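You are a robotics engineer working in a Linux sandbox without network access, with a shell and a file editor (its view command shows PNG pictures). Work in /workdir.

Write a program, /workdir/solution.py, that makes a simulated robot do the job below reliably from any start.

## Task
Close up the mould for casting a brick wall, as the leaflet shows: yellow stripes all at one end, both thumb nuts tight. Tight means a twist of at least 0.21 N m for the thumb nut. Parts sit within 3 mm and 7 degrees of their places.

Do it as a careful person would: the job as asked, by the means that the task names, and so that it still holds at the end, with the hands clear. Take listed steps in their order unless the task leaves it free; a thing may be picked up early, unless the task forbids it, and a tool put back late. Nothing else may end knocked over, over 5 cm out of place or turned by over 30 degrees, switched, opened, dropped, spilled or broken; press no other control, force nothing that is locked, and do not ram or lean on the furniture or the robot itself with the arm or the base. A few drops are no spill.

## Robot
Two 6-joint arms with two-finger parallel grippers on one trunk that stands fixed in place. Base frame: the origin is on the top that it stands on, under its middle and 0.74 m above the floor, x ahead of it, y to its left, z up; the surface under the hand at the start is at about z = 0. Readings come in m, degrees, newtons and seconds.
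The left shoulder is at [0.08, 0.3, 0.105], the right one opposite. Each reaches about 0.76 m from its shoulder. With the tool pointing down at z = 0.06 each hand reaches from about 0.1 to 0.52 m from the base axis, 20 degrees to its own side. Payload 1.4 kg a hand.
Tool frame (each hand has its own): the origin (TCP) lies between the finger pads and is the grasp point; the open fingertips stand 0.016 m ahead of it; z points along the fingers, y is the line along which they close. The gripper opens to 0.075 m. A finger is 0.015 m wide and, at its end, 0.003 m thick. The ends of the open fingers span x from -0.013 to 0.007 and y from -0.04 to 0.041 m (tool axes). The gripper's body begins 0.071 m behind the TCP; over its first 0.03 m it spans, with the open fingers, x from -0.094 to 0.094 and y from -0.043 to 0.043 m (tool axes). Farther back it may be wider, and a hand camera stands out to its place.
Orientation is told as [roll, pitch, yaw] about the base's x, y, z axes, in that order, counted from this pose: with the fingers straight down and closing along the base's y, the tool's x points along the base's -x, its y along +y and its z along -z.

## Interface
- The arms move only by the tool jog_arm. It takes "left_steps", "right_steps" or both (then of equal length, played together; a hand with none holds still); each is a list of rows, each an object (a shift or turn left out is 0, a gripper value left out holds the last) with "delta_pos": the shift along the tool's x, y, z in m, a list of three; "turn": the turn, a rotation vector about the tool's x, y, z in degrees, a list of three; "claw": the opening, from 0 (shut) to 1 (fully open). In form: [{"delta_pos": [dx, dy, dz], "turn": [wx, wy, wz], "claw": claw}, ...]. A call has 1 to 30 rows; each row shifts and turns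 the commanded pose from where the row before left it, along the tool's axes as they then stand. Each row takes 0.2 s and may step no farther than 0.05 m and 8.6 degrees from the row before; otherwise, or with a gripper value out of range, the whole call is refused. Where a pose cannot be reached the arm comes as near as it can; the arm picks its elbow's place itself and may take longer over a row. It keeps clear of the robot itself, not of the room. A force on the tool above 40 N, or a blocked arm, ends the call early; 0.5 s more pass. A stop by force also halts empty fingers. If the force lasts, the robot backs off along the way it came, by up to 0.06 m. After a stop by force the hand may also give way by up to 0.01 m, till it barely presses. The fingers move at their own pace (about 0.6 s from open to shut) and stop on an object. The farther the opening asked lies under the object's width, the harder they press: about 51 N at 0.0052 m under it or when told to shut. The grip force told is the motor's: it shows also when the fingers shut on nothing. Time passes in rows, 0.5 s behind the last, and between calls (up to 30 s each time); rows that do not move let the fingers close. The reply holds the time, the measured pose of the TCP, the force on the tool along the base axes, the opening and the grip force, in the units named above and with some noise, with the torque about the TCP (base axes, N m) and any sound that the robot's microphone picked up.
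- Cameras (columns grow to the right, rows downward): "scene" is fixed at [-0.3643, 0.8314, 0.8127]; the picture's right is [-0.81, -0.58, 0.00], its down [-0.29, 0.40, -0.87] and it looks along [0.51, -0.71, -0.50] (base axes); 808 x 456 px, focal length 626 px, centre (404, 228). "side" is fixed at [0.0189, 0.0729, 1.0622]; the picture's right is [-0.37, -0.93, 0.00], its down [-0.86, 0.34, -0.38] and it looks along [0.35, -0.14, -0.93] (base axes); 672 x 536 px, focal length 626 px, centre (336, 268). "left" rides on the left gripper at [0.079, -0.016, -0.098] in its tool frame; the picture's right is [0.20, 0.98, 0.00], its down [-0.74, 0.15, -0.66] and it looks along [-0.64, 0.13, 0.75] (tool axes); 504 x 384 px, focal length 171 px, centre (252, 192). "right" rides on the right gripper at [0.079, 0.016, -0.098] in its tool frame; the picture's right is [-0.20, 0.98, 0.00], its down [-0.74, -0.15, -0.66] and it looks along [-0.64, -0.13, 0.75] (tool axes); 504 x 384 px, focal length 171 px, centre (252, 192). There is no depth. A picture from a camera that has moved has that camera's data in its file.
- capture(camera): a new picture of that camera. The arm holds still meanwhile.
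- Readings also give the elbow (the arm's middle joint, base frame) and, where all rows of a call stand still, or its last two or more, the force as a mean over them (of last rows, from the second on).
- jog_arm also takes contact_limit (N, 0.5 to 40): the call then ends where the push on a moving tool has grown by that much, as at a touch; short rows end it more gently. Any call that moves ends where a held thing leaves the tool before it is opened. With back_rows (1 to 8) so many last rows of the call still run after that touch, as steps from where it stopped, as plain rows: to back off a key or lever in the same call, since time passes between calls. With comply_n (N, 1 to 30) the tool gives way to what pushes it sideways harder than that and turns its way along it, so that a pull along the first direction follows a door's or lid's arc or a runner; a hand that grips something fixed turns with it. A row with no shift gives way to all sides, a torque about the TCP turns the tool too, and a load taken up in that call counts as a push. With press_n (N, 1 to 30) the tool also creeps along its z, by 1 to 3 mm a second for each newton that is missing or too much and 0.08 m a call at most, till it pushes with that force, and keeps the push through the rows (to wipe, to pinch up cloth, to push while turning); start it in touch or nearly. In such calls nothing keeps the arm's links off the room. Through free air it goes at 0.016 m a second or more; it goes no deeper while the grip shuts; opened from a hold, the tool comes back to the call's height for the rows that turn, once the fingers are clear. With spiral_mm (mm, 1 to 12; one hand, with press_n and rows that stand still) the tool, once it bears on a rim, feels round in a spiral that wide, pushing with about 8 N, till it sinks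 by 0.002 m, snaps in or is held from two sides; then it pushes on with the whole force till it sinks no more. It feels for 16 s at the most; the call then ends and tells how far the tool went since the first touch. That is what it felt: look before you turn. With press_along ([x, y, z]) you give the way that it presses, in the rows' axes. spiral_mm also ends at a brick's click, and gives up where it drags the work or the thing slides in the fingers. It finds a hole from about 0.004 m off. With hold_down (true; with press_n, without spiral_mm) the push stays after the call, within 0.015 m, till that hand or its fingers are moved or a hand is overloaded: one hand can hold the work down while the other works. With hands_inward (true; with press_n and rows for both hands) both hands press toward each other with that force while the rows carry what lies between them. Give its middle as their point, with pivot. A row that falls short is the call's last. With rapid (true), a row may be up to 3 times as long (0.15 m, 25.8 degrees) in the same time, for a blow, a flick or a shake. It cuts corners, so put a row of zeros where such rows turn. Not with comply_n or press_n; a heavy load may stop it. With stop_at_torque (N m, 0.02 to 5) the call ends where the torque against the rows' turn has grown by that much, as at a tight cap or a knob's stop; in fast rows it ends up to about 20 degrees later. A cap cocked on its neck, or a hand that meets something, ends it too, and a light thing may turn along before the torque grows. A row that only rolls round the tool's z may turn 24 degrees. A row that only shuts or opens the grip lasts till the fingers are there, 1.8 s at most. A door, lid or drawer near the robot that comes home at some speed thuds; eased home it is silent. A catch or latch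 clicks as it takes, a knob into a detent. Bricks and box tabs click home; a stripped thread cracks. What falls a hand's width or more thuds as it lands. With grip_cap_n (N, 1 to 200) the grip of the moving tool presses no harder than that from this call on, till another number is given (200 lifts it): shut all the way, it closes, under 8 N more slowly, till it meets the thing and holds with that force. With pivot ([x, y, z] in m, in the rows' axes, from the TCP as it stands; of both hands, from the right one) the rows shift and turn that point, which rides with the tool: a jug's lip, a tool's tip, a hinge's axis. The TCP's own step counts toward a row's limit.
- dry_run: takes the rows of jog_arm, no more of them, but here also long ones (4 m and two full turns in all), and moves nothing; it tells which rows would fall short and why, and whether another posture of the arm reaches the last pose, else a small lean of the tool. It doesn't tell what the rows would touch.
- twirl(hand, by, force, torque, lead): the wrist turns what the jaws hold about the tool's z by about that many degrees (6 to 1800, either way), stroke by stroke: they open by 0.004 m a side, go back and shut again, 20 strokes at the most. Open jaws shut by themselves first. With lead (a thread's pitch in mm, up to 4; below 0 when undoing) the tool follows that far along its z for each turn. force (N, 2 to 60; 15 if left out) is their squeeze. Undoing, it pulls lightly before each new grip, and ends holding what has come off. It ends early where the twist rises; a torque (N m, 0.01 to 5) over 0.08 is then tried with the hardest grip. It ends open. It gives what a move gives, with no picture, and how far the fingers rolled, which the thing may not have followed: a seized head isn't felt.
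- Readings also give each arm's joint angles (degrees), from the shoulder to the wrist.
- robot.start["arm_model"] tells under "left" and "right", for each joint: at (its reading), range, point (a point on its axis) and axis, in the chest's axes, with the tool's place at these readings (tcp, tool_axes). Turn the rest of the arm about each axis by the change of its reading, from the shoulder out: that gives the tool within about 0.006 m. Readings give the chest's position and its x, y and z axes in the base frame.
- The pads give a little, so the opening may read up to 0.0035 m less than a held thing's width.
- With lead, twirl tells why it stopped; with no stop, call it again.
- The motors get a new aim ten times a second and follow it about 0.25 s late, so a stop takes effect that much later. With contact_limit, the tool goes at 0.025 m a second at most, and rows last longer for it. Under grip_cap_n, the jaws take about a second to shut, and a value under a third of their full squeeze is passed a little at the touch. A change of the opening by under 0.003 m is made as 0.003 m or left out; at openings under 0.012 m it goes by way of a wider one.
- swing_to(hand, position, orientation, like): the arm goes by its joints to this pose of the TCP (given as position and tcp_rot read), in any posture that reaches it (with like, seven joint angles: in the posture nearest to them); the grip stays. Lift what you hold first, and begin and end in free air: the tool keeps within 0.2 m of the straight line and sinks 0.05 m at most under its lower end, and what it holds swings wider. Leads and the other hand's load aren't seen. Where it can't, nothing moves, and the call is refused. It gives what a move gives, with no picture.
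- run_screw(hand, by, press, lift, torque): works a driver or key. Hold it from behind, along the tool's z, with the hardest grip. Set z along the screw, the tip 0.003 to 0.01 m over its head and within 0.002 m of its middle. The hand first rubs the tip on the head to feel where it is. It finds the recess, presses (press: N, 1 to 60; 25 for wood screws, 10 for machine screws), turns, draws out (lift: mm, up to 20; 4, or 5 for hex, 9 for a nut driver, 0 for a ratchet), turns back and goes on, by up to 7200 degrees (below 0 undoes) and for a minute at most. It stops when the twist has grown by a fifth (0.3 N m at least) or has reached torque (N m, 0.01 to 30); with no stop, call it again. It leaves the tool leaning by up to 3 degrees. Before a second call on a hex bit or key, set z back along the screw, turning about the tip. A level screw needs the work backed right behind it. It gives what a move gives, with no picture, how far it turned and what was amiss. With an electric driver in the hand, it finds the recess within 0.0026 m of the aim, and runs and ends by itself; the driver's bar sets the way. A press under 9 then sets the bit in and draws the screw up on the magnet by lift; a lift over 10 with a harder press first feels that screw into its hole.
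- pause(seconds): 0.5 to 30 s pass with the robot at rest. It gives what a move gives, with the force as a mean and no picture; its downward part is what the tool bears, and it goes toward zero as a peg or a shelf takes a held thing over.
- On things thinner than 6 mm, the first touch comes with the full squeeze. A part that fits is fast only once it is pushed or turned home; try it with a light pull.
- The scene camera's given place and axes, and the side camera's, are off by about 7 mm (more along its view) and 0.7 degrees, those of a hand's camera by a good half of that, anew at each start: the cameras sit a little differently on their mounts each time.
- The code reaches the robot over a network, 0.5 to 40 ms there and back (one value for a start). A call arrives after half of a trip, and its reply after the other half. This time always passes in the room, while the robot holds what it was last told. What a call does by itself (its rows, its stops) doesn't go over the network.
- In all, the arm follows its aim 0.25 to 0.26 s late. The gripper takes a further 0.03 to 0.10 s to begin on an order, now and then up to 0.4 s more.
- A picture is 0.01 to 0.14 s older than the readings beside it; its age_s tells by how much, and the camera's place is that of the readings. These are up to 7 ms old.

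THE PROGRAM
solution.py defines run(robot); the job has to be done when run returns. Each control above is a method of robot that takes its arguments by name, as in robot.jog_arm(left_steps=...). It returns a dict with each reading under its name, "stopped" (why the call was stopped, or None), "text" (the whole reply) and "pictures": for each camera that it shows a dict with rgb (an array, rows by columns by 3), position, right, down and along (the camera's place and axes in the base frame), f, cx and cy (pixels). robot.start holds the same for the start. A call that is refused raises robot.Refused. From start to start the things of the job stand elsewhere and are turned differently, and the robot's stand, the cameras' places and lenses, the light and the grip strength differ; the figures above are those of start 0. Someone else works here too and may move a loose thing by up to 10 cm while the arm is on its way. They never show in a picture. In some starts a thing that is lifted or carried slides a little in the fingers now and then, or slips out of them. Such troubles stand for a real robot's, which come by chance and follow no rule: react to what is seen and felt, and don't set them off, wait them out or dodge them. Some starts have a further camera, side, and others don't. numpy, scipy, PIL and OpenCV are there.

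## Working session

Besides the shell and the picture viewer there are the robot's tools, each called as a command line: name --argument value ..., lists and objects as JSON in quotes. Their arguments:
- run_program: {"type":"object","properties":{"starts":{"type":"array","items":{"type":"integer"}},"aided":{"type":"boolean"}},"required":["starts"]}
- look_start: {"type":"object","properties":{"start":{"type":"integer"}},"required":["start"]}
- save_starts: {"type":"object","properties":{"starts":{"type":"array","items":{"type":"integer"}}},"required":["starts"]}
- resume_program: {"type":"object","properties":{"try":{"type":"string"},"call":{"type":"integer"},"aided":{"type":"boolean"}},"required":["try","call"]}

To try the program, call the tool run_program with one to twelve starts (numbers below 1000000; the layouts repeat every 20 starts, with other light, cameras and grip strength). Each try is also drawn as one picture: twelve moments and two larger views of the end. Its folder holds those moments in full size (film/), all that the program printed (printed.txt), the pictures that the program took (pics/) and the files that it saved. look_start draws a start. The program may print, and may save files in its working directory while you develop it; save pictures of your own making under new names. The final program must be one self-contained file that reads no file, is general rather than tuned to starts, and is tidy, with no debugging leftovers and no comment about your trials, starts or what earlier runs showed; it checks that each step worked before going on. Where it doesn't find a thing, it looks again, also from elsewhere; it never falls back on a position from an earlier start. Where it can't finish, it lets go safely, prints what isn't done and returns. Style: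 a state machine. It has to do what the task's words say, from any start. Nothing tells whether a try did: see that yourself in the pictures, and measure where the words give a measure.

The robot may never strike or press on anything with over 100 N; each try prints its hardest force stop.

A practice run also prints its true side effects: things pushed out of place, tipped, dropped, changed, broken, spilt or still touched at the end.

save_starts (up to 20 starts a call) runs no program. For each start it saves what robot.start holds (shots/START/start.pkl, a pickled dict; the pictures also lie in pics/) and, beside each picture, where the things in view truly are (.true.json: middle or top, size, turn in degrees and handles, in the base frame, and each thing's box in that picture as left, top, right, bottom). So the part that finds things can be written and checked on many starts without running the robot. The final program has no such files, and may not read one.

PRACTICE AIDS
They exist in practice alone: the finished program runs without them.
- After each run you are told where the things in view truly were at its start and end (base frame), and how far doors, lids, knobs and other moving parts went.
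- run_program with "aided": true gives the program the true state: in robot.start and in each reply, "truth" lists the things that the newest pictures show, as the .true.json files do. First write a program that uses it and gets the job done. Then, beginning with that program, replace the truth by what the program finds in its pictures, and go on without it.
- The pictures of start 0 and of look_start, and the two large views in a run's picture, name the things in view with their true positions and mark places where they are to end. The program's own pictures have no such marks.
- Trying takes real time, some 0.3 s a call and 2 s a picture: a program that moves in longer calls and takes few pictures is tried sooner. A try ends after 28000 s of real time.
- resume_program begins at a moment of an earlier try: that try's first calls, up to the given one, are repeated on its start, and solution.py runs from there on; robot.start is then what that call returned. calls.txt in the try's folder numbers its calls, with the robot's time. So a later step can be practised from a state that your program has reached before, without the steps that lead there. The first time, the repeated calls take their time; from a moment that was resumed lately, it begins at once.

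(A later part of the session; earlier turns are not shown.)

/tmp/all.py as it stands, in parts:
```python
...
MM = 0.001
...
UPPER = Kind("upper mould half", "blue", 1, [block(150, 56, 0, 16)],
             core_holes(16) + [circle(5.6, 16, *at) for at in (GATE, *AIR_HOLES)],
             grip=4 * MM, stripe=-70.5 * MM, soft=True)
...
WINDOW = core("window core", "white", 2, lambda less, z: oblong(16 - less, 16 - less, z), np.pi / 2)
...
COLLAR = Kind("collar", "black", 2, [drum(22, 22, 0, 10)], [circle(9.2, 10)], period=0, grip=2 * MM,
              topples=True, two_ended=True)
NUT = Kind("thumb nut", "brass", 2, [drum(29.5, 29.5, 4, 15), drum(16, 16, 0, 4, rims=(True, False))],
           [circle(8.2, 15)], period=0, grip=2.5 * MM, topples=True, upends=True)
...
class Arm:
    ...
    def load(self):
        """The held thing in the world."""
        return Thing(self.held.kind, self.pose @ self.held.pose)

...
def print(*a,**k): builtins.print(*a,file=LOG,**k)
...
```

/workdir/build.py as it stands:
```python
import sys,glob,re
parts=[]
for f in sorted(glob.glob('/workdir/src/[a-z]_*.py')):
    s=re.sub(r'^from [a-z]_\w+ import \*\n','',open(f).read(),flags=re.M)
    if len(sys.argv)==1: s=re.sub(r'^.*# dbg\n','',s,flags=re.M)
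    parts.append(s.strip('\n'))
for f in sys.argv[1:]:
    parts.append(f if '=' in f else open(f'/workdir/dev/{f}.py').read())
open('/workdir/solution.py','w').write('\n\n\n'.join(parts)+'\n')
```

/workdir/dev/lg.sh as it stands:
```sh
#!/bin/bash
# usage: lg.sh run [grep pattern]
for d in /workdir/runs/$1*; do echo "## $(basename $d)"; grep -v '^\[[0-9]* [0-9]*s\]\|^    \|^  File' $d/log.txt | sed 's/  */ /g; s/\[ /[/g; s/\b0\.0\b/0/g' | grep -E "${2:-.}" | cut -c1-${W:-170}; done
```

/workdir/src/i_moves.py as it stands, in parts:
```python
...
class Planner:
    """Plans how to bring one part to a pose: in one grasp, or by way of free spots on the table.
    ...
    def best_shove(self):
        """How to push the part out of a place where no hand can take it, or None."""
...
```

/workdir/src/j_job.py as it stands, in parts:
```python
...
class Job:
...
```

resume_program --try "042_start264" --call 479 --aided true

```text
start 264: the program ran to its end; ended at 1438 s after 458 calls; force stops 0; side effects: none; picture: runs/047_start264/film.png
truly, at the start (base frame, m): mould clamp base middle [0.288, -0.106, 0.04], turned -96.0 degrees; lower mould half middle [0.236, 0.154, 0.009], turned 17.0 degrees; window core middle [0.202, 0.016, 0.013], turned 39.0 degrees; door core middle [0.374, 0.002, 0.013], turned 90.0 degrees; window core middle [0.17, -0.11, 0.013], turned 25.0 degrees; round vent core middle [0.182, 0.07, 0.013], turned -138.0 degrees; upper mould half middle [0.436, 0.184, 0.008], turned -168.0 degrees; plywood clamp plate middle [0.43, -0.125, 0.015], turned -90.0 degrees; pressure collar middle [0.351, -0.395, 0.005], turned -32.0 degrees; pressure collar middle [0.175, -0.203, 0.005], turned -42.0 degrees; pouring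 cup middle [0.491, -0.298, 0.018], turned -37.0 degrees; air riser middle [0.241, -0.356, 0.019], turned 170.0 degrees; air riser middle [0.115, -0.198, 0.019], turned 168.0 degrees; thumb nut middle [0.305, -0.266, 0.008], turned 107.0 degrees; thumb nut middle [0.198, -0.313, 0.008], turned -49.0 degrees; slate roof middle [0.43, 0.335, 0.026], turned -90.0 degrees
truly, at the end (base frame, m): mould clamp base middle [0.288, -0.106, 0.04], turned -96.0 degrees; lower mould half middle [0.287, -0.106, 0.018], turned -96.0 degrees; upper mould half middle [0.286, -0.106, 0.035], turned -96.0 degrees; plywood clamp plate middle [0.287, -0.105, 0.048], turned -96.0 degrees; pressure collar middle [0.278, -0.202, 0.058], turned -4.0 degrees; pressure collar middle [0.297, -0.011, 0.058], turned 15.0 degrees; pouring cup middle [0.293, -0.048, 0.061], turned 27.0 degrees; air riser middle [0.295, -0.166, 0.062], turned -145.0 degrees; air riser middle [0.267, -0.163, 0.062], turned -88.0 degrees; thumb nut middle [0.278, -0.202, 0.07], turned 133.0 degrees; thumb nut middle [0.297, -0.011, 0.07], turned -4.0 degrees; grooved timber post middle [0.26, 0.325, 0.041], turned -90.0 degrees; grooved timber post middle [0.26, 0.373, 0.041], turned -90.0 degrees; grooved timber post middle [0.26, 0.277, 0.041], turned -90.0 degrees; grooved timber post middle [0.31, 0.325, 0.041], turned -90.0 degrees; grooved timber post middle [0.31, 0.373, 0.041], turned -90.0 degrees
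```

```bash
cd /workdir && W=150 dev/lg.sh 047 '==|Trouble|prove|stop|released|grip|END|text|EXC' | head -70
```

```text
## 047_start264
== clamp plate left 13.5 lean 30 relay
 288 grip w53.1 [0.2 -0.3 0.1] [-68.1 -0.7 65.1]
 [stop] 296 jog_arm stopped in row 5 (left hand): the force on the tool changed by as much as was asked; the commanded pose now lies on the row's line
== clamp plate right 0.1 lean 0 
 306 grip w53.1 [-0.2 -0.1 -0] [-1.1 -0.2 17.9]
 326 released 0.96 [-1.0 -0.7 -0 -0 -0 0.1] T[0.1 -0.1 0.1] 0
== collar right 0.3 lean 8 
 332 grip w20.7 [0.6 0.6 -0] [-0.3 0.2 18.4]
 348 released 0.80 [-1.0 -0.6 -0 -0 -0 -0] T[-0.2 -0.5 0] 0
== collar right 0.3 lean 0 
 354 grip w20.0 [0.2 -0.8 -0] [-1.7 0.3 17.3]
 371 released 0.87 [0.3 0.5 -0 -0 0 0] T[-0.1 -0.5 0.1] 0
== thumb nut right 0.1 lean 8 
 377 grip w28.8 [0.2 -0.1 0] [0.5 0.4 18.3]
 [stop] 386 jog_arm stopped in row 3 (right hand): it sank and bears again, or is held from two sides; the commanded pose is now the measured one
 392 released 0.92 [-0.5 -0.3 7.0 -0 0 0] T[-0.2 -1.0 0.5] 0
== thumb nut right 0 lean 0 
 398 grip w28.3 [0.2 -0.3 -0] [-0.2 0.2 19.5]
 411 released 0.90 [-0.1 0 7.0 -0 -0 -0] T[0.2 -1.0 0.6] 0
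== start_nut right 230 lean 0
== run_down right 230 lean 0
== run_down right 230 lean 0
== snug right 230 lean 0
 [stop] 564 jog_arm stopped in row 9 (right hand): the torque grew by the amount asked; the commanded pose is now the measured one
 prove -0.06 0.14 0.18 0.24 0.25 0.35 0.47 0.53
== snug right 230 lean 0
 [stop] 590 jog_arm stopped in row 7 (right hand): the torque grew by the amount asked; the commanded pose is now the measured one
 prove 0.33 0.50
== tighten right 230 lean 0
 prove 0.17 0.10 0.04 -0.04 -0.04 0.19 0.29 0.44 0.57
== air riser right 0.5 lean 15 
 626 grip w11.0 [0.6 -1.3 0] [-9.4 0.1 35.4]
 [stop] 628 jog_arm stopped in row 9 (right hand): the held thing left the tool; the commanded pose is now the measured one
Trouble: the air riser slipped out of the right hand.
== air riser right 0.1 lean 0 
 655 grip w11.0 [-0.1 -0 -0] [-1.7 -0.1 36.8]
 669 released 0.84 [-0.2 0 0 -0 -0 0] T[-0.3 -0.1 -0.4] 0
== air riser right 0.1 lean 0 
 675 grip w11.0 [0.2 0.3 0] [-0.5 0.1 37.1]
 687 released 0.83 [-0.1 0.1 0 -0 0 0] T[-0.1 -1.4 -0.4] 0
== pouring cup right 0.1 lean 8 
 693 grip w26.9 [1.0 -1.9 0] [0.2 0 37.1]
 708 released 0.78 [0.2 0.4 0 -0 -0 0] T[-0.1 -0.6 -0.2] 0
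END 715 calls 1438.5 s; real 1148 MB 330 cpu 57
```

View /workdir/runs/047_start264/film.png

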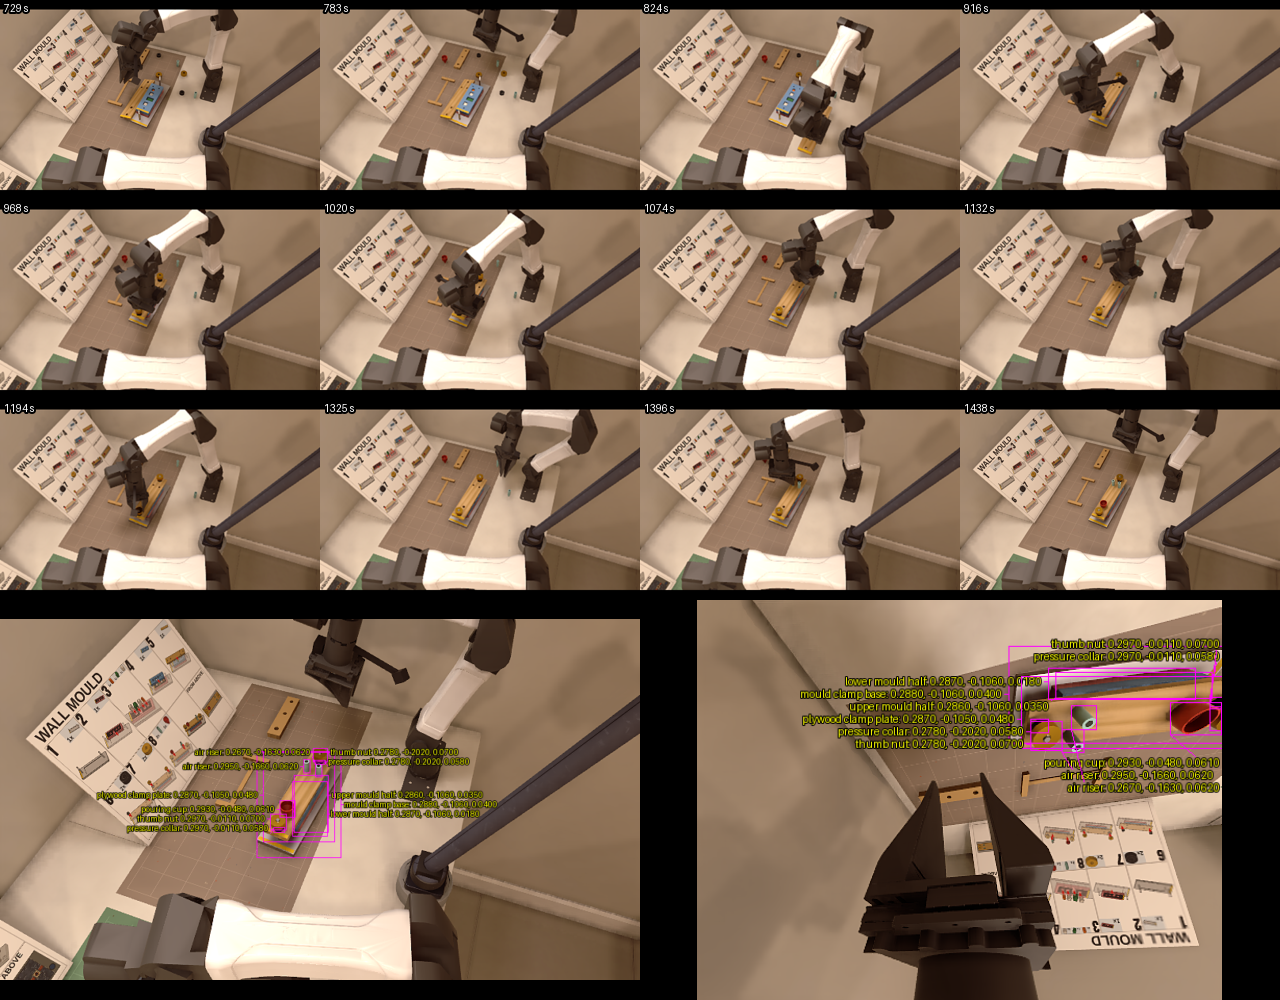

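```bash
cd /workdir && cat > dev/tshove.py <<'E'
SHOVE={'window core','upper half','collar','thumb nut','pouring cup'}
_plan2=Job.plan
def plan2_(self):
    done=self.__dict__.setdefault('shoved',set())
    for part in self.loose:
        k=part.kind
        if k in (WINDOW,UPPER,COLLAR,NUT) and k.name not in done and k in [s.kind for s in self.next_seats]:
            done.add(k.name); self.shove=Planner(self.place,part).best_shove()
            print('FORCED SHOVE',k.name,bool(self.shove))
            if self.shove:
                self.arm=self.shove.arm; return self.push_out
    return _plan2(self)
plan2_.__name__='plan'; Job.plan=plan2_
E
python3 build.py wrap tshove
```

```text
(no output)
```

run_program --starts '[268]' --aided true

```text
start 268: the program ran to its end; ended at 1356 s after 859 calls; force stops 0; side effects: none; picture: runs/048_start268/film.png
truly, at the start (base frame, m): mould clamp base middle [0.232, -0.15, 0.04], turned 164.0 degrees; lower mould half middle [0.165, 0.154, 0.009], turned -22.0 degrees; window core middle [0.34, 0.084, 0.013], turned 137.0 degrees; door core middle [0.29, -0.01, 0.013], turned 75.0 degrees; window core middle [0.555, 0.13, 0.013], turned 101.0 degrees; round vent core middle [0.302, 0.152, 0.013], turned 47.0 degrees; upper mould half middle [0.441, 0.086, 0.008], turned 78.0 degrees; plywood clamp plate middle [0.43, -0.125, 0.015], turned -90.0 degrees; pressure collar middle [0.311, -0.346, 0.005], turned 168.0 degrees; pressure collar middle [0.48, -0.4, 0.005], turned 12.0 degrees; pouring cup middle [0.391, -0.283, 0.018], turned -177.0 degrees; air riser middle [0.502, -0.159, 0.019], turned -135.0 degrees; air riser middle [0.331, -0.416, 0.019], turned -32.0 degrees; thumb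 nut middle [0.459, -0.343, 0.008], turned 146.0 degrees; thumb nut middle [0.217, -0.351, 0.008], turned 172.0 degrees; slate roof middle [0.43, 0.335, 0.026], turned -90.0 degrees
truly, at the end (base frame, m): mould clamp base middle [0.233, -0.149, 0.04], turned 163.0 degrees; lower mould half middle [0.233, -0.149, 0.018], turned 163.0 degrees; window core middle [0.266, -0.163, 0.026], turned 164.0 degrees; door core middle [0.242, -0.148, 0.026], turned -16.0 degrees; window core middle [0.213, -0.147, 0.027], turned 73.0 degrees; round vent core middle [0.19, -0.142, 0.027], turned 61.0 degrees; upper mould half middle [0.233, -0.148, 0.035], turned 164.0 degrees; plywood clamp plate middle [0.233, -0.148, 0.048], turned 163.0 degrees; pressure collar middle [0.324, -0.176, 0.058], turned 142.0 degrees; pressure collar middle [0.141, -0.122, 0.058], turned 65.0 degrees; pouring cup middle [0.289, -0.165, 0.061], turned 163.0 degrees; air riser middle [0.172, -0.145, 0.063], turned -108.0 degrees; air riser middle [0.18, -0.118, 0.063], turned -39.0 degrees; thumb nut middle [0.141, -0.121, 0.07], turned -154.0 degrees; thumb nut middle [0.325, -0.177, 0.07], turned 103.0 degrees; grooved timber post middle [0.26, 0.325, 0.041], turned -90.0 degrees
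```

```bash
cd /workdir && W=150 dev/lg.sh 048 '==|Trouble|prove|stop|released|shove|SHOVE|END|text|EXC|searched' | head -90
```

```text
## 048_start268
== lower mould half right 0.8 lean 0 
 115 released 0.89 [-0.7 -0.5 -0 -0 0 0.4] T[-0.3 -0.6 1.0] 1
FORCED SHOVE window core True
== shove window core left [-65.0 -2.5 0] 25 T[0 -1.1 0.5] 0
 shoved [-0.1 0.1 0.1] [0.4 0.4 -0.5]
 shoved [-64.6 -2.5 -0.1] [1.0 -0.2 0.5]
 searched [-47.5 -221.1 192.5 18.9] []
== window core right 0.1 lean 8 
 170 released 0.68 [-0.7 -0.5 0 -0 -0 0] T[-1.0 -1.1 1.5] 1
== vent core right 0.3 lean 15 
Trouble: the vent core is not where it was.
 searched [-54.1 -152.5 185.9 80.0] []
== vent core right 0.3 lean 15 
 [stop] 218 jog_arm stopped in row 3 (right hand): it sank and bears again, or is held from two sides; the commanded pose is now the measured one
 223 released 0.80 [-0.2 -0.2 -0 0 0 -0] T[0.4 -0.2 0.5] 0
== window core left 4.0 lean 30 
Trouble: the window core did not go in.
 [stop] 258 jog_arm stopped in row 3 (left hand): it sank and bears again, or is held from two sides; the commanded pose is now the measured one
 265 released 0.69 [0.1 -0.4 -0 0 -0 0] T[0.6 -0.9 0.5] 0
== door core right 1.0 lean 0 
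 [stop] 281 jog_arm stopped in row 3 (right hand): it sank and bears again, or is held from two sides; the commanded pose is now the measured one
 286 released 0.63 [0.3 -0.6 -0 0 0 0.1] T[0.3 -1.1 0.5] 0
FORCED SHOVE upper mould half True
== shove upper mould half right [-102.8 21.3 0] 32 T[0.1 -0.4 -0] 0
 shoved [-1.6 -1.0 -0.7] [1.2 0.8 -0.1]
 [stop] 291 jog_arm stopped in row 12 (right hand): the force on the tool changed by as much as was asked; the commanded pose now lies on the row's li
 [stop] 292 jog_arm stopped in row 14 (right hand): the force on the tool changed by as much as was asked; the commanded pose now lies on the row's li
Trouble: the upper mould half could not be pushed all the way.
 searched [85.9 -218.6 325.9 21.4] []
== upper mould half left 2.1 lean 15 
 348 released 0.94 [0.3 -0.3 -0 -0 -0 0.2] T[0.2 -0.2 0] 0
== clamp plate right 0.1 lean 0 
 374 released 0.93 [0.2 -0.6 -0 -0 0 0] T[0.1 -0.2 0] 0
FORCED SHOVE collar True
== shove collar right [33.3 -10.9 0] 20 T[-0.2 -0.3 0] 0
 shoved [-0 -1.0 1.7] [0.8 0 0.9]
 shoved [32.1 -11.1 -0.7] [-0.5 0.6 -0.1]
 searched [-27.2 -650.0 212.8 -416.2] []
== collar right 0.3 lean 0 
 422 released 0.70 [0.6 0.1 -0 0 0 -0] T[0.8 -0.5 -0] 0
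Trouble: the collar may not sit in its place.
== collar right 0.3 lean 0 
 455 released 0.67 [1.0 1.9 -0 -0 0 0] T[0.8 1.9 0] 0
Trouble: the collar may not sit in its place.
FORCED SHOVE thumb nut True
== shove thumb nut right [63.4 -14.3 0] 0 T[0.2 -0.4 0.5] 0
 shoved [-0.7 -0.4 1.1] [1.2 0.2 0.9]
 shoved [61.3 -14.2 -0] [-0.7 0.3 0.4]
 searched [-106.5 -650.0 133.5 -422.8] []
== thumb nut right 0 lean 0 
 509 released 0.86 [0 -0.1 7.0 0 -0 0] T[-0.3 -0.3 0.5] 0
== thumb nut right 0 lean 0 
 527 released 0.85 [0.5 -0.4 7.0 0 -0 0] T[0.6 0.2 0.5] 0
== start_nut right 230 lean 0
== run_down right 230 lean 0
== run_down right 230 lean 0
== snug right 230 lean 0
 [stop] 694 jog_arm stopped in row 7 (right hand): the torque grew by the amount asked; the commanded pose is now the measured one
 prove 0.06 0.16 0.22 0.09 0.22 0.10 0.24 0.22 0.29 0.26 0.30 0.21 0.20 0.20 0.08 0.02 -0.04 0.01 0.15 0.20 0.16 0.24 0.32 0.26 0.25 0.36 0.38 0.31 0.
== snug right 230 lean 0
 [stop] 757 jog_arm stopped in row 3 (right hand): the torque grew by the amount asked; the commanded pose is now the measured one
 prove 0.15 0.24 0.23 0.18 0.28 0.53
== tighten right 230 lean 0
 prove 0.34 0.35 0.20 0.17 0.15 0.04 -0.07 0.01 0.16 0.33 0.49
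== air riser right 0.1 lean 0 
 813 released 0.72 [0.4 0 -0 -0 0 0] T[-0.1 -0.4 0.5] 0
== air riser right 0.2 lean 8 
 832 released 0.73 [0.1 -0.2 0 0 -0 0] T[1.1 -0.7 0.5] 0
== pouring cup right 0.1 lean 0 
 852 released 0.59 [-0.9 0.2 0 -0 -0 -0] T[0.3 -0.2 -0.3] 0
END 859 calls 1356.0 s; real 1707 MB 436 cpu 149
```

```bash
cd /workdir && W=220 dev/lg.sh 048 | sed -n '/== collar right/,/FORCED SHOVE thumb/p' | head -50; W=260 dev/lg.sh 048 | sed -n '/== start_nut/,/== air riser/p' | cut -c1-230
```

```text
== collar right 0.3 lean 0 
 401 approach 0.87 0.98 [-0.1 -0.1 -0] T[0.2 0.1 0] 0
 at grasp [-0.1 0.3 -1.4 -0.2 0.1 0] [-0.4 -0.3 1.0]
 404 grip w19.9 [-0.3 1.4 0] [-1.6 0.2 18.5]
 407 sight 0.92 0.57 [-0.3 -0.1] [0 0.2 0.1 -0 0 -0] [-0.5 -0.9 39.4 -0.3 -0 -0] T[0.5 -1.2 0.6] 0
 409 sight 0.93 0.48 [0.2 0] [0.2 0.3 0.2 -0 0.1 -0] [0.9 -0.4 30.4 0.1 -0.4 0] T[0.8 -1.1 -0.4] 0
 411 sight 0.92 0.52 [-0.2 0.1] [0.5 0.3 0.3 -0 0.1 -0] [-0 0.9 29.4 0.4 -0.1 0] T[0.4 -0.7 -0.4] 0
 first [-0.5 0.3 23.3 -0.1 0.1 0] [-0.3 0.2 0]
 down [-0.2 0.2 17.7 -0.2 0.2 0] [2.3 1.1 0.8]
 down [0 0.6 12.3 -0.2 0.2 0] [0 0.9 0.1]
 down [-0.3 -0.3 6.9 -0.1 0.1 -0] [-0.3 -0.3 1.0]
 down [-0.7 0.4 2.3 -0.1 0.1 0] [-0.2 0.5 5.5]
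 down [-0.2 0.2 2.0 -0.1 0.1 -0] [2.6 0.7 12.2]
 418 sight 0.92 0.69 [0.6 -0.4] [-0.1 -0.1 -0 0 -0 0] [-0.7 -0.2 3.0 -0.2 0.3 -0] T[-0 -0.1 0] 0
 422 released 0.70 [0.6 0.1 -0 0 0 -0] T[0.8 -0.5 -0] 0
Trouble: the collar may not sit in its place.
 confirm 425 collar [88.4 -361.4 58.0] 0.92 1.05 -> 0.92 1.05 False 0 T[0.6 -0.6 0] 0
== collar right 0.3 lean 0 
 434 approach 0.87 0.96 [-0.2 -0.1 -0] T[-0 0.2 -0] 0
 at grasp [0 -1.0 -0.1 -0 0.2 -0.2] [0.3 -1.5 0.5]
 437 grip w20.5 [1.4 -0.2 -0] [-0.2 0.1 18.6]
 440 sight 0.80 0.61 [0.5 -0.7] [0.3 0.1 0.2 -0 0 0] [2.2 0.6 37.7 0.6 -0.2 -0] T[1.3 -0.2 0.3] 1
 442 sight 0.80 0.58 [-0.2 0.3] [0.1 0.2 0.2 -0 0 0] [0.5 -1.6 30.2 -0.3 -0.1 -0] T[0.2 -0.3 0.8] 0
 444 sight 0.82 0.60 [0 -0.1] [0.3 0.3 0.2 -0 0 0] [0.4 -0.1 30.2 -0.3 -0.1 0] T[0.5 -0.7 -0.1] 0
 first [0.5 0.3 22.8 0.1 0 0] [-0.5 -0.2 0.9]
 down [0.6 0.4 16.8 0.1 0 -0] [0.4 -0.1 -0.2]
 down [0.4 -0.3 10.5 0.1 0 -0] [0.1 -0.5 0.1]
 down [0.4 0.2 4.2 0.1 0 -0] [-0.2 -0.6 1.0]
 down [0.7 0.4 1.9 -0 0 -0] [0.4 1.3 15.6]
 down [0.7 0.5 1.9 -0 0 -0] [0.4 1.8 15.6]
 451 sight 0.84 0.79 [-0.1 0.2] [-0.1 -0.1 0 0 0 0] [-0.4 0.2 3.0 -0.1 -0 0] T[-0 -0.5 0] 0
 455 released 0.67 [1.0 1.9 -0 -0 0 0] T[0.8 1.9 0] 0
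Trouble: the collar may not sit in its place.
 confirm 458 collar [-95.7 -308.2 58.0] 0.82 1.01 -> 0.82 1.01 False 0 T[-0.3 0.2 0] 0
FORCED SHOVE thumb nut True
== start_nut right 230 lean 0
 530 nut 0.90 0.90 [0.1 -0.1 7.4] T[-0.5 -0.6 0.2] 0
 532 nut 0.84 0.74 [0.1 0 7.5] T[-0.4 -0.3 0] 0
 turn 230 230 [-1.0 1.1 -1.5] [1.0 2.1 0.4]
 539 nut 0.85 0.70 [0.1 -0 6.4] T[-0.5 -0.3 0.1] 0
 turn 230 229 [-1.2 1.0 -1.0] [-1.0 1.2 0.3]
 546 nut 0.86 0.74 [0.2 -0.1 5.6] T[-0.3 -0.4 -0.1] 0
 turn 230 229 [-1.2 1.3 -0.9] [-1.9 0 0.2]
 553 nut 0.86 0.75 [0.3 0 4.7] T[-0.3 -0.2 -0.2] 0
 turn 230 229 [-1.0 1.2 -0.7] [-2.5 0.3 0.1]
 560 nut 0.87 0.72 [0.1 -0.1 3.9] T[-0.5 -0.4 0.6] 0
 turn 127 127 [-2.6 -0.3 -0.6] [-1.9 -1.9 0]
 567 nut 0.88 0.75 [0.2 -0.1 3.6] T[-0.5 -0.5 -0.1] 0
== run_down right 230 lean 0
 571 nut 0.84 0.89 [0.4 -0.1 6.8] T[0 0 0.8] 0
 573 nut 0.83 0.76 [0.2 0.2 6.3] T[0.6 0.2 1.2] 0
 turn 230 229 [0.1 -0.5 -1.1] [-1.7 0.6 -0.1]
 580 nut 0.88 0.82 [0.3 0.2 5.4] T[0.7 0.4 1.1] 0
 turn 230 230 [-0.4 -0.5 -0.9] [-0.5 2.9 0.4]
 587 nut 0.93 0.78 [0.3 0.3 4.7] T[0.7 0.6 0.8] 0
 turn 230 229 [-0.8 -0.3 -0.8] [0.6 3.4 -0.2]
 594 nut 0.92 0.85 [0.4 0.2 3.9] T[0.6 0.6 1.6] 0
 turn 230 230 [-0.5 -0.1 -1.1] [-0.4 0.2 0.1]
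 601 nut 0.90 0.88 [0.5 0.2 3.1] T[0.5 0.5 1.4] 0
 turn 230 229 [-0.6 -0.6 -0.8] [-0.5 0.4 -1.6]
 608 nut 0.93 0.86 [0.5 0.2 2.5] T[0.5 0.6 1.1] 0
 turn 230 230 [-1.0 -0.7 -1.0] [0.3 2.0 -0.2]
 615 nut 0.92 0.89 [0.4 0.2 1.7] T[0.5 0.6 0.9] 0
 turn 230 230 [-0.2 -0.9 -1.1] [-1.0 1.3 0]
 622 nut 0.93 0.88 [0.4 0.2 0.8] T[0.5 0.6 0.7] 0
 turn 155 155 [-0.9 -0.1 -0.8] [0.3 -0.6 -0.3]
 629 nut 0.86 0.88 [0.6 0.1 0.3] T[0.7 0.5 1.3] 0
== run_down right 230 lean 0
 633 nut 0.89 0.84 [0.2 -0.3 4.0] T[-0.5 -0.8 -0.6] 0
 635 nut 0.88 0.71 [0 -0 3.9] T[-0.5 -0.3 -0.4] 0
 turn 230 229 [-1.0 0.6 -0.9] [0.1 0.9 0]
 642 nut 0.87 0.72 [0.1 -0 3.0] T[-0.5 -0.4 -0.5] 0
 turn 230 229 [-1.3 1.2 -1.0] [-3.2 1.1 -0.6]
 649 nut 0.88 0.75 [0.1 -0.1 2.2] T[-0.5 -0.4 0.3] 0
 turn 230 229 [-1.5 1.4 -0.7] [-1.7 1.1 0.3]
 656 nut 0.87 0.65 [0.4 -0.3 0.7] T[-0.3 -0.7 0.8] 0
 turn 115 115 [-2.9 -0.8 0.1] [-2.2 0.1 1.9]
 663 nut 0.86 0.75 [0.4 -0.1 0.6] T[-0.3 -0.5 0.9] 0
 turn 77 77 [-1.1 -1.0 -0.3] [-0.8 -1.3 -0.6]
 670 nut 0.85 0.72 [0.2 -0.2 0.6] T[-0.6 -0.6 -0.1] 0
 turn 75 74 [-1.0 -1.7 -0.4] [-2.1 -0.1 -0.5]
 677 nut 0.88 0.71 [0.2 -0.1 0.4] T[-0.5 -0.5 0.1] 0
== snug right 230 lean 0
 681 nut 0.89 0.85 [0 -0.3 0.8] T[-0.7 -0.8 -0.3] 0
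 683 nut 0.88 0.70 [0.1 -0.1 0.9] T[-0.6 -0.5 -0.4] 0
 turn 230 230 [-1.1 0.8 -1.0] [3.2 1.2 2.6]
 691 nut 0.88 0.69 [0.1 -0.1 -0.3] T[-0.6 -0.5 -0.2] 0
 [stop] 694 jog_arm stopped in row 7 (right hand): the torque grew by the amount asked; the commanded pose is now the measured one
 turn 230 26 [-0.2 -1.0 0] [-0.4 0.7 1.1]
 698 nut 0.90 0.72 [0.1 -0.1 -0.2] T[-0.6 -0.4 -0.3] 0
 prove 0.06 0.16 0.22 0.09 0.22 0.10 0.24 0.22 0.29 0.26 0.30 0.21 0.20 0.20 0.08 0.02 -0.04 0.01 0.15 0.20 0.16 0.24 0.32 0.26 0.25 0.36 0.38 0.31 0.35 0.50
 turn 75 71 [0.6 2.9 -0.2] [-2.1 1.0 -0.1]
== snug right 230 lean 0
 736 nut 0.83 0.90 [0.3 -0.1 -0.1] T[0.4 0.2 1.7] 0
 738 nut 0.95 0.85 [0.6 0.1 0.1] T[0.7 0.6 1.4] 0
 turn 230 230 [1.9 -1.2 -0.9] [0.3 -0.5 0.1]
 746 nut 0.90 0.88 [0.5 0.2 -0.5] T[0.4 0.1 1.1] 0
 turn 230 229 [-0.8 1.0 -1.0] [-4.2 0.6 -2.5]
 754 nut 0.85 0.85 [0.5 0.2 -1.2] T[0.7 0.4 0.7] 0
 [stop] 757 jog_arm stopped in row 3 (right hand): the torque grew by the amount asked; the commanded pose is now the measured one
 turn 230 3 [0.6 -0.1 0.1] [-0.2 0.7 0.2]
 761 nut 0.91 0.89 [0.4 0.4 -1.1] T[0.9 0.7 0.7] 0
 prove 0.15 0.24 0.23 0.18 0.28 0.53
 turn 15 11 [-0.5 -0.1 -0.2] [1.9 -2.2 0]
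== tighten right 230 lean 0
 775 nut 0.89 0.86 [0 -0.2 -0.3] T[0.2 -0.9 -0.2] 0
 777 nut 0.87 0.70 [-0.3 0.1 0.7] T[0 -0.3 -1.2] 0
 prove 0.34 0.35 0.20 0.17 0.15 0.04 -0.07 0.01 0.16 0.33 0.49
 turn 28 24 [-2.4 2.0 -0.4] [-1.0 -0.2 1.9]
== air riser right 0.1 lean 0 
```

```bash
cd /workdir && python3 - <<'E'
import pickle,numpy as np
for run in ('048_start268','047_start264'):
    T=pickle.load(open(f'runs/{run}/truths.pkl','rb'))
    print(run)
    for n,L in T:
        N=sorted([t for t in L if t['name']=='thumb nut' and t['centre'][2]>.06],key=lambda t:t['centre'][0])
        P=[t for t in L if t['name'].startswith('plywood')]
        if len(N)>=1 and n>(670 if '48' in run else 540) and n<(800 if '48' in run else 625):
            print(n,[(round(t['centre'][0],3),round(t['centre'][2]*1000,1),t['yaw']) for t in N],[(p['centre'][2],p['tilt']) for p in P])
E
grep -n -i "tight\|torque" dev/notes* 2>/dev/null | head; ls dev | head -100 | tr '\n' ' '
```

```text
048_start268
677 [(0.14, 72.0, -74.0), (0.324, 71.0, 41.0)] [(0.048, 0)]
681 [(0.14, 72.0, -74.0), (0.324, 71.0, 41.0)] [(0.048, 0)]
683 [(0.14, 72.0, -74.0), (0.324, 71.0, 41.0)] [(0.048, 0)]
691 [(0.14, 72.0, -74.0), (0.324, 70.0, 167.0)] [(0.049, 1)]
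698 [(0.14, 72.0, -74.0), (0.324, 70.0, 145.0)] [(0.048, 1)]
736 [(0.14, 72.0, -74.0), (0.325, 70.0, 104.0)] [(0.048, 1)]
738 [(0.14, 72.0, -74.0), (0.325, 70.0, 104.0)] [(0.048, 1)]
746 [(0.14, 71.0, 75.0), (0.325, 70.0, 103.0)] [(0.048, 0)]
754 [(0.141, 70.0, -147.0), (0.325, 70.0, 103.0)] [(0.048, 0)]
761 [(0.141, 70.0, -147.0), (0.325, 70.0, 103.0)] [(0.048, 0)]
775 [(0.141, 70.0, -154.0), (0.325, 70.0, 103.0)] [(0.048, 0)]
777 [(0.141, 70.0, -154.0), (0.325, 70.0, 103.0)] [(0.048, 0)]
796 [(0.141, 70.0, -154.0), (0.325, 70.0, 103.0)] [(0.048, 0)]
799 [(0.141, 70.0, -154.0), (0.325, 70.0, 103.0)] [(0.048, 0)]
047_start264
547 [(0.278, 71.0, -58.0), (0.297, 72.0, 51.0)] [(0.048, 0)]
554 [(0.278, 71.0, -58.0), (0.297, 71.0, -173.0)] [(0.048, 0)]
558 [(0.278, 71.0, -58.0), (0.297, 71.0, -173.0)] [(0.048, 0)]
560 [(0.278, 71.0, -58.0), (0.297, 71.0, -173.0)] [(0.048, 0)]
568 [(0.278, 71.0, -58.0), (0.297, 70.0, 8.0)] [(0.048, 0)]
584 [(0.278, 71.0, -58.0), (0.297, 70.0, -4.0)] [(0.048, 0)]
586 [(0.278, 71.0, -58.0), (0.297, 70.0, -4.0)] [(0.048, 0)]
594 [(0.278, 70.0, 134.0), (0.297, 70.0, -4.0)] [(0.048, 0)]
604 [(0.278, 70.0, 133.0), (0.297, 70.0, -4.0)] [(0.048, 0)]
606 [(0.278, 70.0, 133.0), (0.297, 70.0, -4.0)] [(0.048, 0)]
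623 [(0.278, 70.0, 133.0), (0.297, 70.0, -4.0)] [(0.048, 0)]
cal1.py cal2.py cal3.py cal4.py ck.py crops.py e1.py e2.py e3.py e4.py elbow.py exp_base.py final_035.py final_040.py final_042.py fing.py grid.py guard.py guard2.py k.py kin.py layouts.py lg.sh load.py m2.py mc mc.py mc2.py mc2r.py mc3.py mc4.py mock.py n.py old_square.py q.py recal.py rel.py room.py room2.py seq.py src_025 src_029 src_030 src_033 src_033b st.py stub.py sub.py t1.py t2.py t264.py t3.py t_a.py t_cal.py t_ck.py t_find.py t_leaf.py t_mat.py t_over.py t_plan.py t_q.py t_shape.py t_slide.py tools.py top.py tshove.py views.py why.py wrap.py x_dry.py x_nut.py x_old.py x_spiral.py x_survey.py 
```

```bash
cd /workdir && cat > dev/treseat.py <<'E'
_ji=Job.__init__
def _ji2(self,robot):
    _ji(self,robot); self.seats[0].bias=np.array([[2.2,0],[0,2.0],[-2.2,0.5]][NUM%3])*MM
Job.__init__=_ji2
_fr=Job.feel_round
def _fr2(self,w):
    if self.seat is self.seats[0] and self.seat.tries<2: return True
    return _fr(self,w)
Job.feel_round=_fr2
STOP=lambda job,s: job.seats[0].part is not None and s=='plan'
E
python3 build.py wrap treseat
```

```text
(no output)
```

run_program --starts '[268,264,269]' --aided true

```text
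start 268: the program ran to its end; ended at 251 s after 169 calls; force stops 0; side effects: none; picture: runs/049_start268/film.png
truly, at the start (base frame, m): mould clamp base middle [0.232, -0.15, 0.04], turned 164.0 degrees; lower mould half middle [0.165, 0.154, 0.009], turned -22.0 degrees; window core middle [0.34, 0.084, 0.013], turned 137.0 degrees; door core middle [0.29, -0.01, 0.013], turned 75.0 degrees; window core middle [0.555, 0.13, 0.013], turned 101.0 degrees; round vent core middle [0.302, 0.152, 0.013], turned 47.0 degrees; upper mould half middle [0.441, 0.086, 0.008], turned 78.0 degrees; plywood clamp plate middle [0.43, -0.125, 0.015], turned -90.0 degrees; pressure collar middle [0.311, -0.346, 0.005], turned 168.0 degrees; pressure collar middle [0.48, -0.4, 0.005], turned 12.0 degrees; pouring cup middle [0.391, -0.283, 0.018], turned -177.0 degrees; air riser middle [0.502, -0.159, 0.019], turned -135.0 degrees; air riser middle [0.331, -0.416, 0.019], turned -32.0 degrees; thumb nut middle [0.459, -0.343, 0.008], turned 146.0 degrees; thumb nut middle [0.217, -0.351, 0.008], turned 172.0 degrees; slate roof middle [0.43, 0.335, 0.026], turned -90.0 degrees
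truly, at the end (base frame, m): mould clamp base middle [0.232, -0.15, 0.04], turned 164.0 degrees; lower mould half middle [0.232, -0.15, 0.018], turned 164.0 degrees; window core middle [0.34, 0.084, 0.013], turned 137.0 degrees; door core middle [0.29, -0.01, 0.013], turned 75.0 degrees; window core middle [0.555, 0.13, 0.013], turned 101.0 degrees; upper mould half middle [0.441, 0.086, 0.008], turned 78.0 degrees; plywood clamp plate middle [0.43, -0.125, 0.015], turned -90.0 degrees; pressure collar middle [0.311, -0.346, 0.005], turned 168.0 degrees; pressure collar middle [0.48, -0.4, 0.005], turned 12.0 degrees; pouring cup middle [0.391, -0.283, 0.018], turned -177.0 degrees; air riser middle [0.502, -0.159, 0.019], turned -135.0 degrees; air riser middle [0.331, -0.416, 0.019], turned -32.0 degrees; thumb nut middle [0.459, -0.343, 0.008], turned 146.0 degrees; thumb nut middle [0.217, -0.351, 0.008], turned 172.0 degrees; grooved timber post middle [0.26, 0.325, 0.041], turned -90.0 degrees; grooved timber post middle [0.26, 0.373, 0.041], turned -90.0 degrees

start 264: the program ran to its end; ended at 255 s after 214 calls; force stops 0; side effects: none; picture: runs/049_start264/film.png
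truly, at the start (base frame, m): mould clamp base middle [0.288, -0.106, 0.04], turned -96.0 degrees; lower mould half middle [0.236, 0.154, 0.009], turned 17.0 degrees; window core middle [0.202, 0.016, 0.013], turned 39.0 degrees; door core middle [0.374, 0.002, 0.013], turned 90.0 degrees; window core middle [0.17, -0.11, 0.013], turned 25.0 degrees; round vent core middle [0.182, 0.07, 0.013], turned -138.0 degrees; upper mould half middle [0.436, 0.184, 0.008], turned -168.0 degrees; plywood clamp plate middle [0.43, -0.125, 0.015], turned -90.0 degrees; pressure collar middle [0.351, -0.395, 0.005], turned -32.0 degrees; pressure collar middle [0.175, -0.203, 0.005], turned -42.0 degrees; pouring cup middle [0.491, -0.298, 0.018], turned -37.0 degrees; air riser middle [0.241, -0.356, 0.019], turned 170.0 degrees; air riser middle [0.115, -0.198, 0.019], turned 168.0 degrees; thumb nut middle [0.305, -0.266, 0.008], turned 107.0 degrees; thumb nut middle [0.198, -0.313, 0.008], turned -49.0 degrees; slate roof middle [0.43, 0.335, 0.026], turned -90.0 degrees
truly, at the end (base frame, m): mould clamp base middle [0.288, -0.106, 0.04], turned -96.0 degrees; lower mould half middle [0.287, -0.109, 0.02], turned -96.0 degrees; window core middle [0.202, 0.016, 0.013], turned 39.0 degrees; door core middle [0.374, 0.002, 0.013], turned 90.0 degrees; window core middle [0.17, -0.11, 0.013], turned 25.0 degrees; round vent core middle [0.182, 0.07, 0.013], turned -138.0 degrees; upper mould half middle [0.436, 0.184, 0.008], turned -168.0 degrees; plywood clamp plate middle [0.43, -0.125, 0.015], turned -90.0 degrees; pressure collar middle [0.351, -0.395, 0.005], turned -32.0 degrees; pressure collar middle [0.148, -0.146, 0.005], turned -41.0 degrees; pouring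 cup middle [0.491, -0.298, 0.018], turned -37.0 degrees; air riser middle [0.241, -0.356, 0.019], turned 170.0 degrees; air riser middle [0.115, -0.198, 0.019], turned 168.0 degrees; thumb nut middle [0.305, -0.266, 0.008], turned 107.0 degrees; thumb nut middle [0.198, -0.313, 0.008], turned -49.0 degrees; mould leaflet middle [0.639, -0.12, 0.133], turned -90.0 degrees

start 269: the program ran to its end; ended at 199 s after 165 calls; force stops 0; side effects: none; picture: runs/049_start269/film.png
truly, at the start (base frame, m): mould clamp base middle [0.24, -0.11, 0.04], turned -159.0 degrees; lower mould half middle [0.173, 0.079, 0.009], turned -13.0 degrees; window core middle [0.452, -0.032, 0.013], turned -114.0 degrees; door core middle [0.349, 0.064, 0.013], turned 42.0 degrees; window core middle [0.299, 0.018, 0.013], turned -160.0 degrees; round vent core middle [0.331, -0.25, 0.013], turned -125.0 degrees; upper mould half middle [0.425, 0.084, 0.008], turned -96.0 degrees; plywood clamp plate middle [0.431, -0.175, 0.015], turned -90.0 degrees; pressure collar middle [0.205, -0.254, 0.005], turned -126.0 degrees; pressure collar middle [0.479, -0.318, 0.005], turned 72.0 degrees; pouring cup middle [0.462, -0.452, 0.011], turned 105.0 degrees; air riser middle [0.168, -0.306, 0.019], turned -134.0 degrees; air riser middle [0.368, -0.468, 0.019], turned 70.0 degrees; thumb nut middle [0.504, -0.415, 0.008], turned 124.0 degrees; thumb nut middle [0.363, -0.4, 0.008], turned 103.0 degrees; slate roof middle [0.431, 0.285, 0.026], turned -90.0 degrees
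truly, at the end (base frame, m): mould clamp base middle [0.24, -0.11, 0.04], turned -159.0 degrees; lower mould half middle [0.241, -0.11, 0.019], turned -160.0 degrees; window core middle [0.452, -0.032, 0.013], turned -114.0 degrees; door core middle [0.349, 0.064, 0.013], turned 42.0 degrees; window core middle [0.299, 0.018, 0.013], turned -160.0 degrees; round vent core middle [0.331, -0.25, 0.013], turned -125.0 degrees; upper mould half middle [0.425, 0.084, 0.008], turned -96.0 degrees; plywood clamp plate middle [0.431, -0.175, 0.015], turned -90.0 degrees; pressure collar middle [0.205, -0.254, 0.005], turned -126.0 degrees; pressure collar middle [0.479, -0.318, 0.005], turned 72.0 degrees; pouring cup middle [0.462, -0.452, 0.011], turned 105.0 degrees; air riser middle [0.168, -0.306, 0.019], turned -134.0 degrees; air riser middle [0.368, -0.468, 0.019], turned 70.0 degrees; thumb nut middle [0.504, -0.415, 0.008], turned 124.0 degrees; thumb nut middle [0.363, -0.4, 0.008], turned 103.0 degrees; grooved timber post middle [0.261, 0.323, 0.041], turned -90.0 degrees
```

```bash
cd /workdir && W=170 dev/lg.sh 049 | awk '/^##/{print} /== lower/{p=1} /^END/{p=0;print} p' 
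```

```text
## 049_start264
== lower mould half left 0.8 lean 15 
 118 approach 0.90 1.40 [-0.1 -0.2 -0] T[0.1 -0.7 0] 0
 at grasp [-0.1 0.1 -0.9 -0.2 -0 0] [0.3 -0.4 0.8]
 124 grip w54.5 [0 -0.1 0] [2.4 -0.3 22.8]
 [stop] 125 jog_arm stopped in row 7 (left hand): the held thing left the tool; the commanded pose is now the measured one
Trouble: the lower mould half slipped out of the left hand.
 confirm 158 lower mould half [-0.2 -29.5 9.0] 0.95 1.27 -> 0.95 1.27 False 0 T[0.2 -0.5 0] 0
 searched [-119.3 -149.3 120.7 80.0] []
== lower mould half left 0.8 lean 15 
 179 approach 0.90 1.39 [-0 -0.1 -0] T[0.3 -0.5 0] 0
 at grasp [0.2 -0.4 0.2 -0.3 0.1 -0.4] [0 -0.2 1.3]
 185 grip w54.5 [0.1 -0.4 -0] [1.3 -0.3 21.6]
 191 sight 0.78 0.88 [-0.3 -0.3] [-1.6 -1.6 0.3 0.2 0 -0.1] [3.1 -3.0 34.5 0.1 0 0.2] T[0.1 -0.5 -0.5] 0
 196 sight 0.88 0.72 [0.5 -0.1] [-0.8 -1.5 -0.1 0.1 -0.1 -0.1] [1.3 0.7 7.7 0.2 0 -0.1] T[-0.3 -1.7 0.3] 0
 201 sight 0.85 0.74 [-0 -0.1] [-0.5 -1.5 -0.3 0.1 -0.1 -0.1] [1.7 1.1 5.3 0.2 0.1 -0] T[-0.6 -1.3 -0.3] 0
 first [1.0 0.3 1.3 -0.2 0.2 -0] [0.3 0.2 4.3]
 down [1.2 -0.1 1.1 -0.2 0.2 -0.1] [1.6 -2.2 6.9]
 207 sight 0.90 0.87 [-0.2 -0] [-1.4 -1.5 0.2 0.1 -1.3 -0.2] [2.7 -0.1 1.4 -0 -1.0 0] T[-0.2 -0.4 0.6] 1
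 214 released 0.74 [-0.9 0.2 0 0 0 0.1] T[-0.9 -4.1 2.0] 1
END 214 calls 255.2 s; real 217 MB 370 cpu 47
## 049_start268
== lower mould half right 0.8 lean 0 
 123 approach 0.92 1.38 [-0.1 0.5 -0] T[0.4 -0.8 0] 0
 at grasp [1.0 -0.2 -0.8 -0.1 -0 0.2] [0.5 0.8 1.0]
 126 grip w54.3 [0 0.5 -0] [18.9 0.2 21.7]
 130 sight 0.68 0.84 [-0.1 -0] [0.6 -0.8 0.6 0.1 0.4 -0.2] [3.4 2.4 30.7 -0 -0.4 -0.1] T[0.7 -0.9 1.3] 1
 132 sight 0.78 0.84 [0.3 0] [0.9 -0.6 1.0 0 0.2 -0.1] [0.8 0.9 6.4 -0 -0.2 0] T[0.5 -0.7 1.6] 0
 134 sight 0.79 0.83 [0.5 -0.2] [1.1 -0.7 0.4 0 0.4 -0.1] [1.2 2.3 5.3 0 -0.1 -0] T[1.8 -1.2 1.7] 0
 first [-0.3 2.7 0.8 -0.1 0 -0.3] [-3.0 -0.4 6.8]
 down [-0.3 2.7 0.8 -0.1 0 -0.3] [-2.8 0.8 5.8]
 137 sight 0.76 0.84 [0.1 -0] [0.9 -1.1 0.6 0 0.6 -0.1] [-0 2.0 1.3 -0.2 0.6 -0.1] T[0.6 -1.1 1.7] 0
 141 released 0.90 [-1.4 -0.1 -0 0 0 -0.1] T[0.1 -1.0 2.0] 1
Trouble: the lower mould half may not sit in its place.
 confirm 144 lower mould half [-1.3 -335.5 19.2] 0.75 1.27 -> 0.90 1.34 True 1 T[0.3 -0.5 0.8] 1
== lower mould half right 0.1 lean 0 
 153 approach 0.92 1.08 [-0.1 0.1 -0] T[0.4 -0.6 0.8] 1
 at grasp [0.2 -0.5 -0.3 0.2 -0.1 0.2] [-0.3 -0.2 0]
 156 grip w54.3 [0.3 -0.2 -0.3] [-1.7 0.2 21.1]
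 159 sight 0.86 0.85 [-0.9 0.2] [0 -0.1 0.1 -0.1 0.3 -0] [-0.1 2.1 33.6 -0 0.2 -0.3] T[-0 -0.5 0.4] 0
 161 sight 0.83 0.84 [-0.2 -0] [-0 -0.2 0.1 -0 -0 -0.1] [0.1 1.8 5.3 0.3 -0 0.1] T[0.2 0.2 0.7] 0
 163 sight 0.80 0.84 [0.2 0] [0 0.1 0.3 -0.1 0 -0] [0.7 1.8 5.4 -0.1 0 -0] T[-0.3 0 0.6] 0
 first [-0.1 1.2 -0.4 -0.3 0.2 -0.1] [0.3 0.8 0.4]
 165 sight 0.75 0.86 [-0.1 -0.1] [0.1 0.3 0 -0.1 0.4 0.2] [-0 0.6 -0.1 -0.3 -0.2 -0.3] T[0.6 0.2 0.1] 0
 169 released 0.91 [-0.2 0.1 -0 -0 -0 0.1] T[0.4 -0.5 0] 0
END 169 calls 251.4 s; real 215 MB 439 cpu 52
## 049_start269
== lower mould half right 0.1 lean 0 
 129 approach 0.96 1.42 [-0.1 -0.1 -0] T[-0 0 0] 0
 at grasp [0.3 -1.3 -0.8 -0.1 0 -0.2] [-0.4 1.5 1.5]
 133 grip w54.6 [0.2 0.6 -0] [-0.1 0.5 19.8]
 137 sight 0.88 0.88 [-0.6 -0.5] [0.7 -0.9 0.3 -0 -0 0] [-2.5 0.3 34.5 0.2 0.3 0.3] T[-0.1 -0.6 0.5] 1
 140 sight 0.86 0.88 [0 0.2] [0.7 -0.5 -0.1 -0 0.2 0.1] [-2.6 1.7 7.2 -0 0.1 -0.1] T[0.2 -0.6 -0.2] 0
 143 sight 0.85 0.87 [0.2 0.1] [1.1 -0.8 -0.2 0 0.2 0.1] [-2.3 1.7 5.7 0.1 -0.1 -0.3] T[0.4 -0.7 0.3] 0
 first [-1.6 1.3 1.8 0 -0 -0.5] [0.7 -1.1 8.5]
 down [-1.4 1.1 1.5 0 -0 -0.5] [0.4 0.2 12.5]
 147 sight 0.81 0.87 [0.2 -0] [0.8 -0.7 -0.4 0 -0.1 0.1] [-1.6 1.3 2.6 0 0.4 -0.5] T[0 -0.7 -0.6] 1
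 152 released 0.92 [-0.7 0.3 0 0 0 -0.3] T[0.3 -0.4 1.0] 1
Trouble: the lower mould half may not sit in its place.
 confirm 156 lower mould half [5.6 -244.5 18.0] 0.92 1.34 -> 0.92 1.34 False 0 T[0.4 -0.5 1.0] 1
END 165 calls 198.6 s; real 177 MB 372 cpu 40
```

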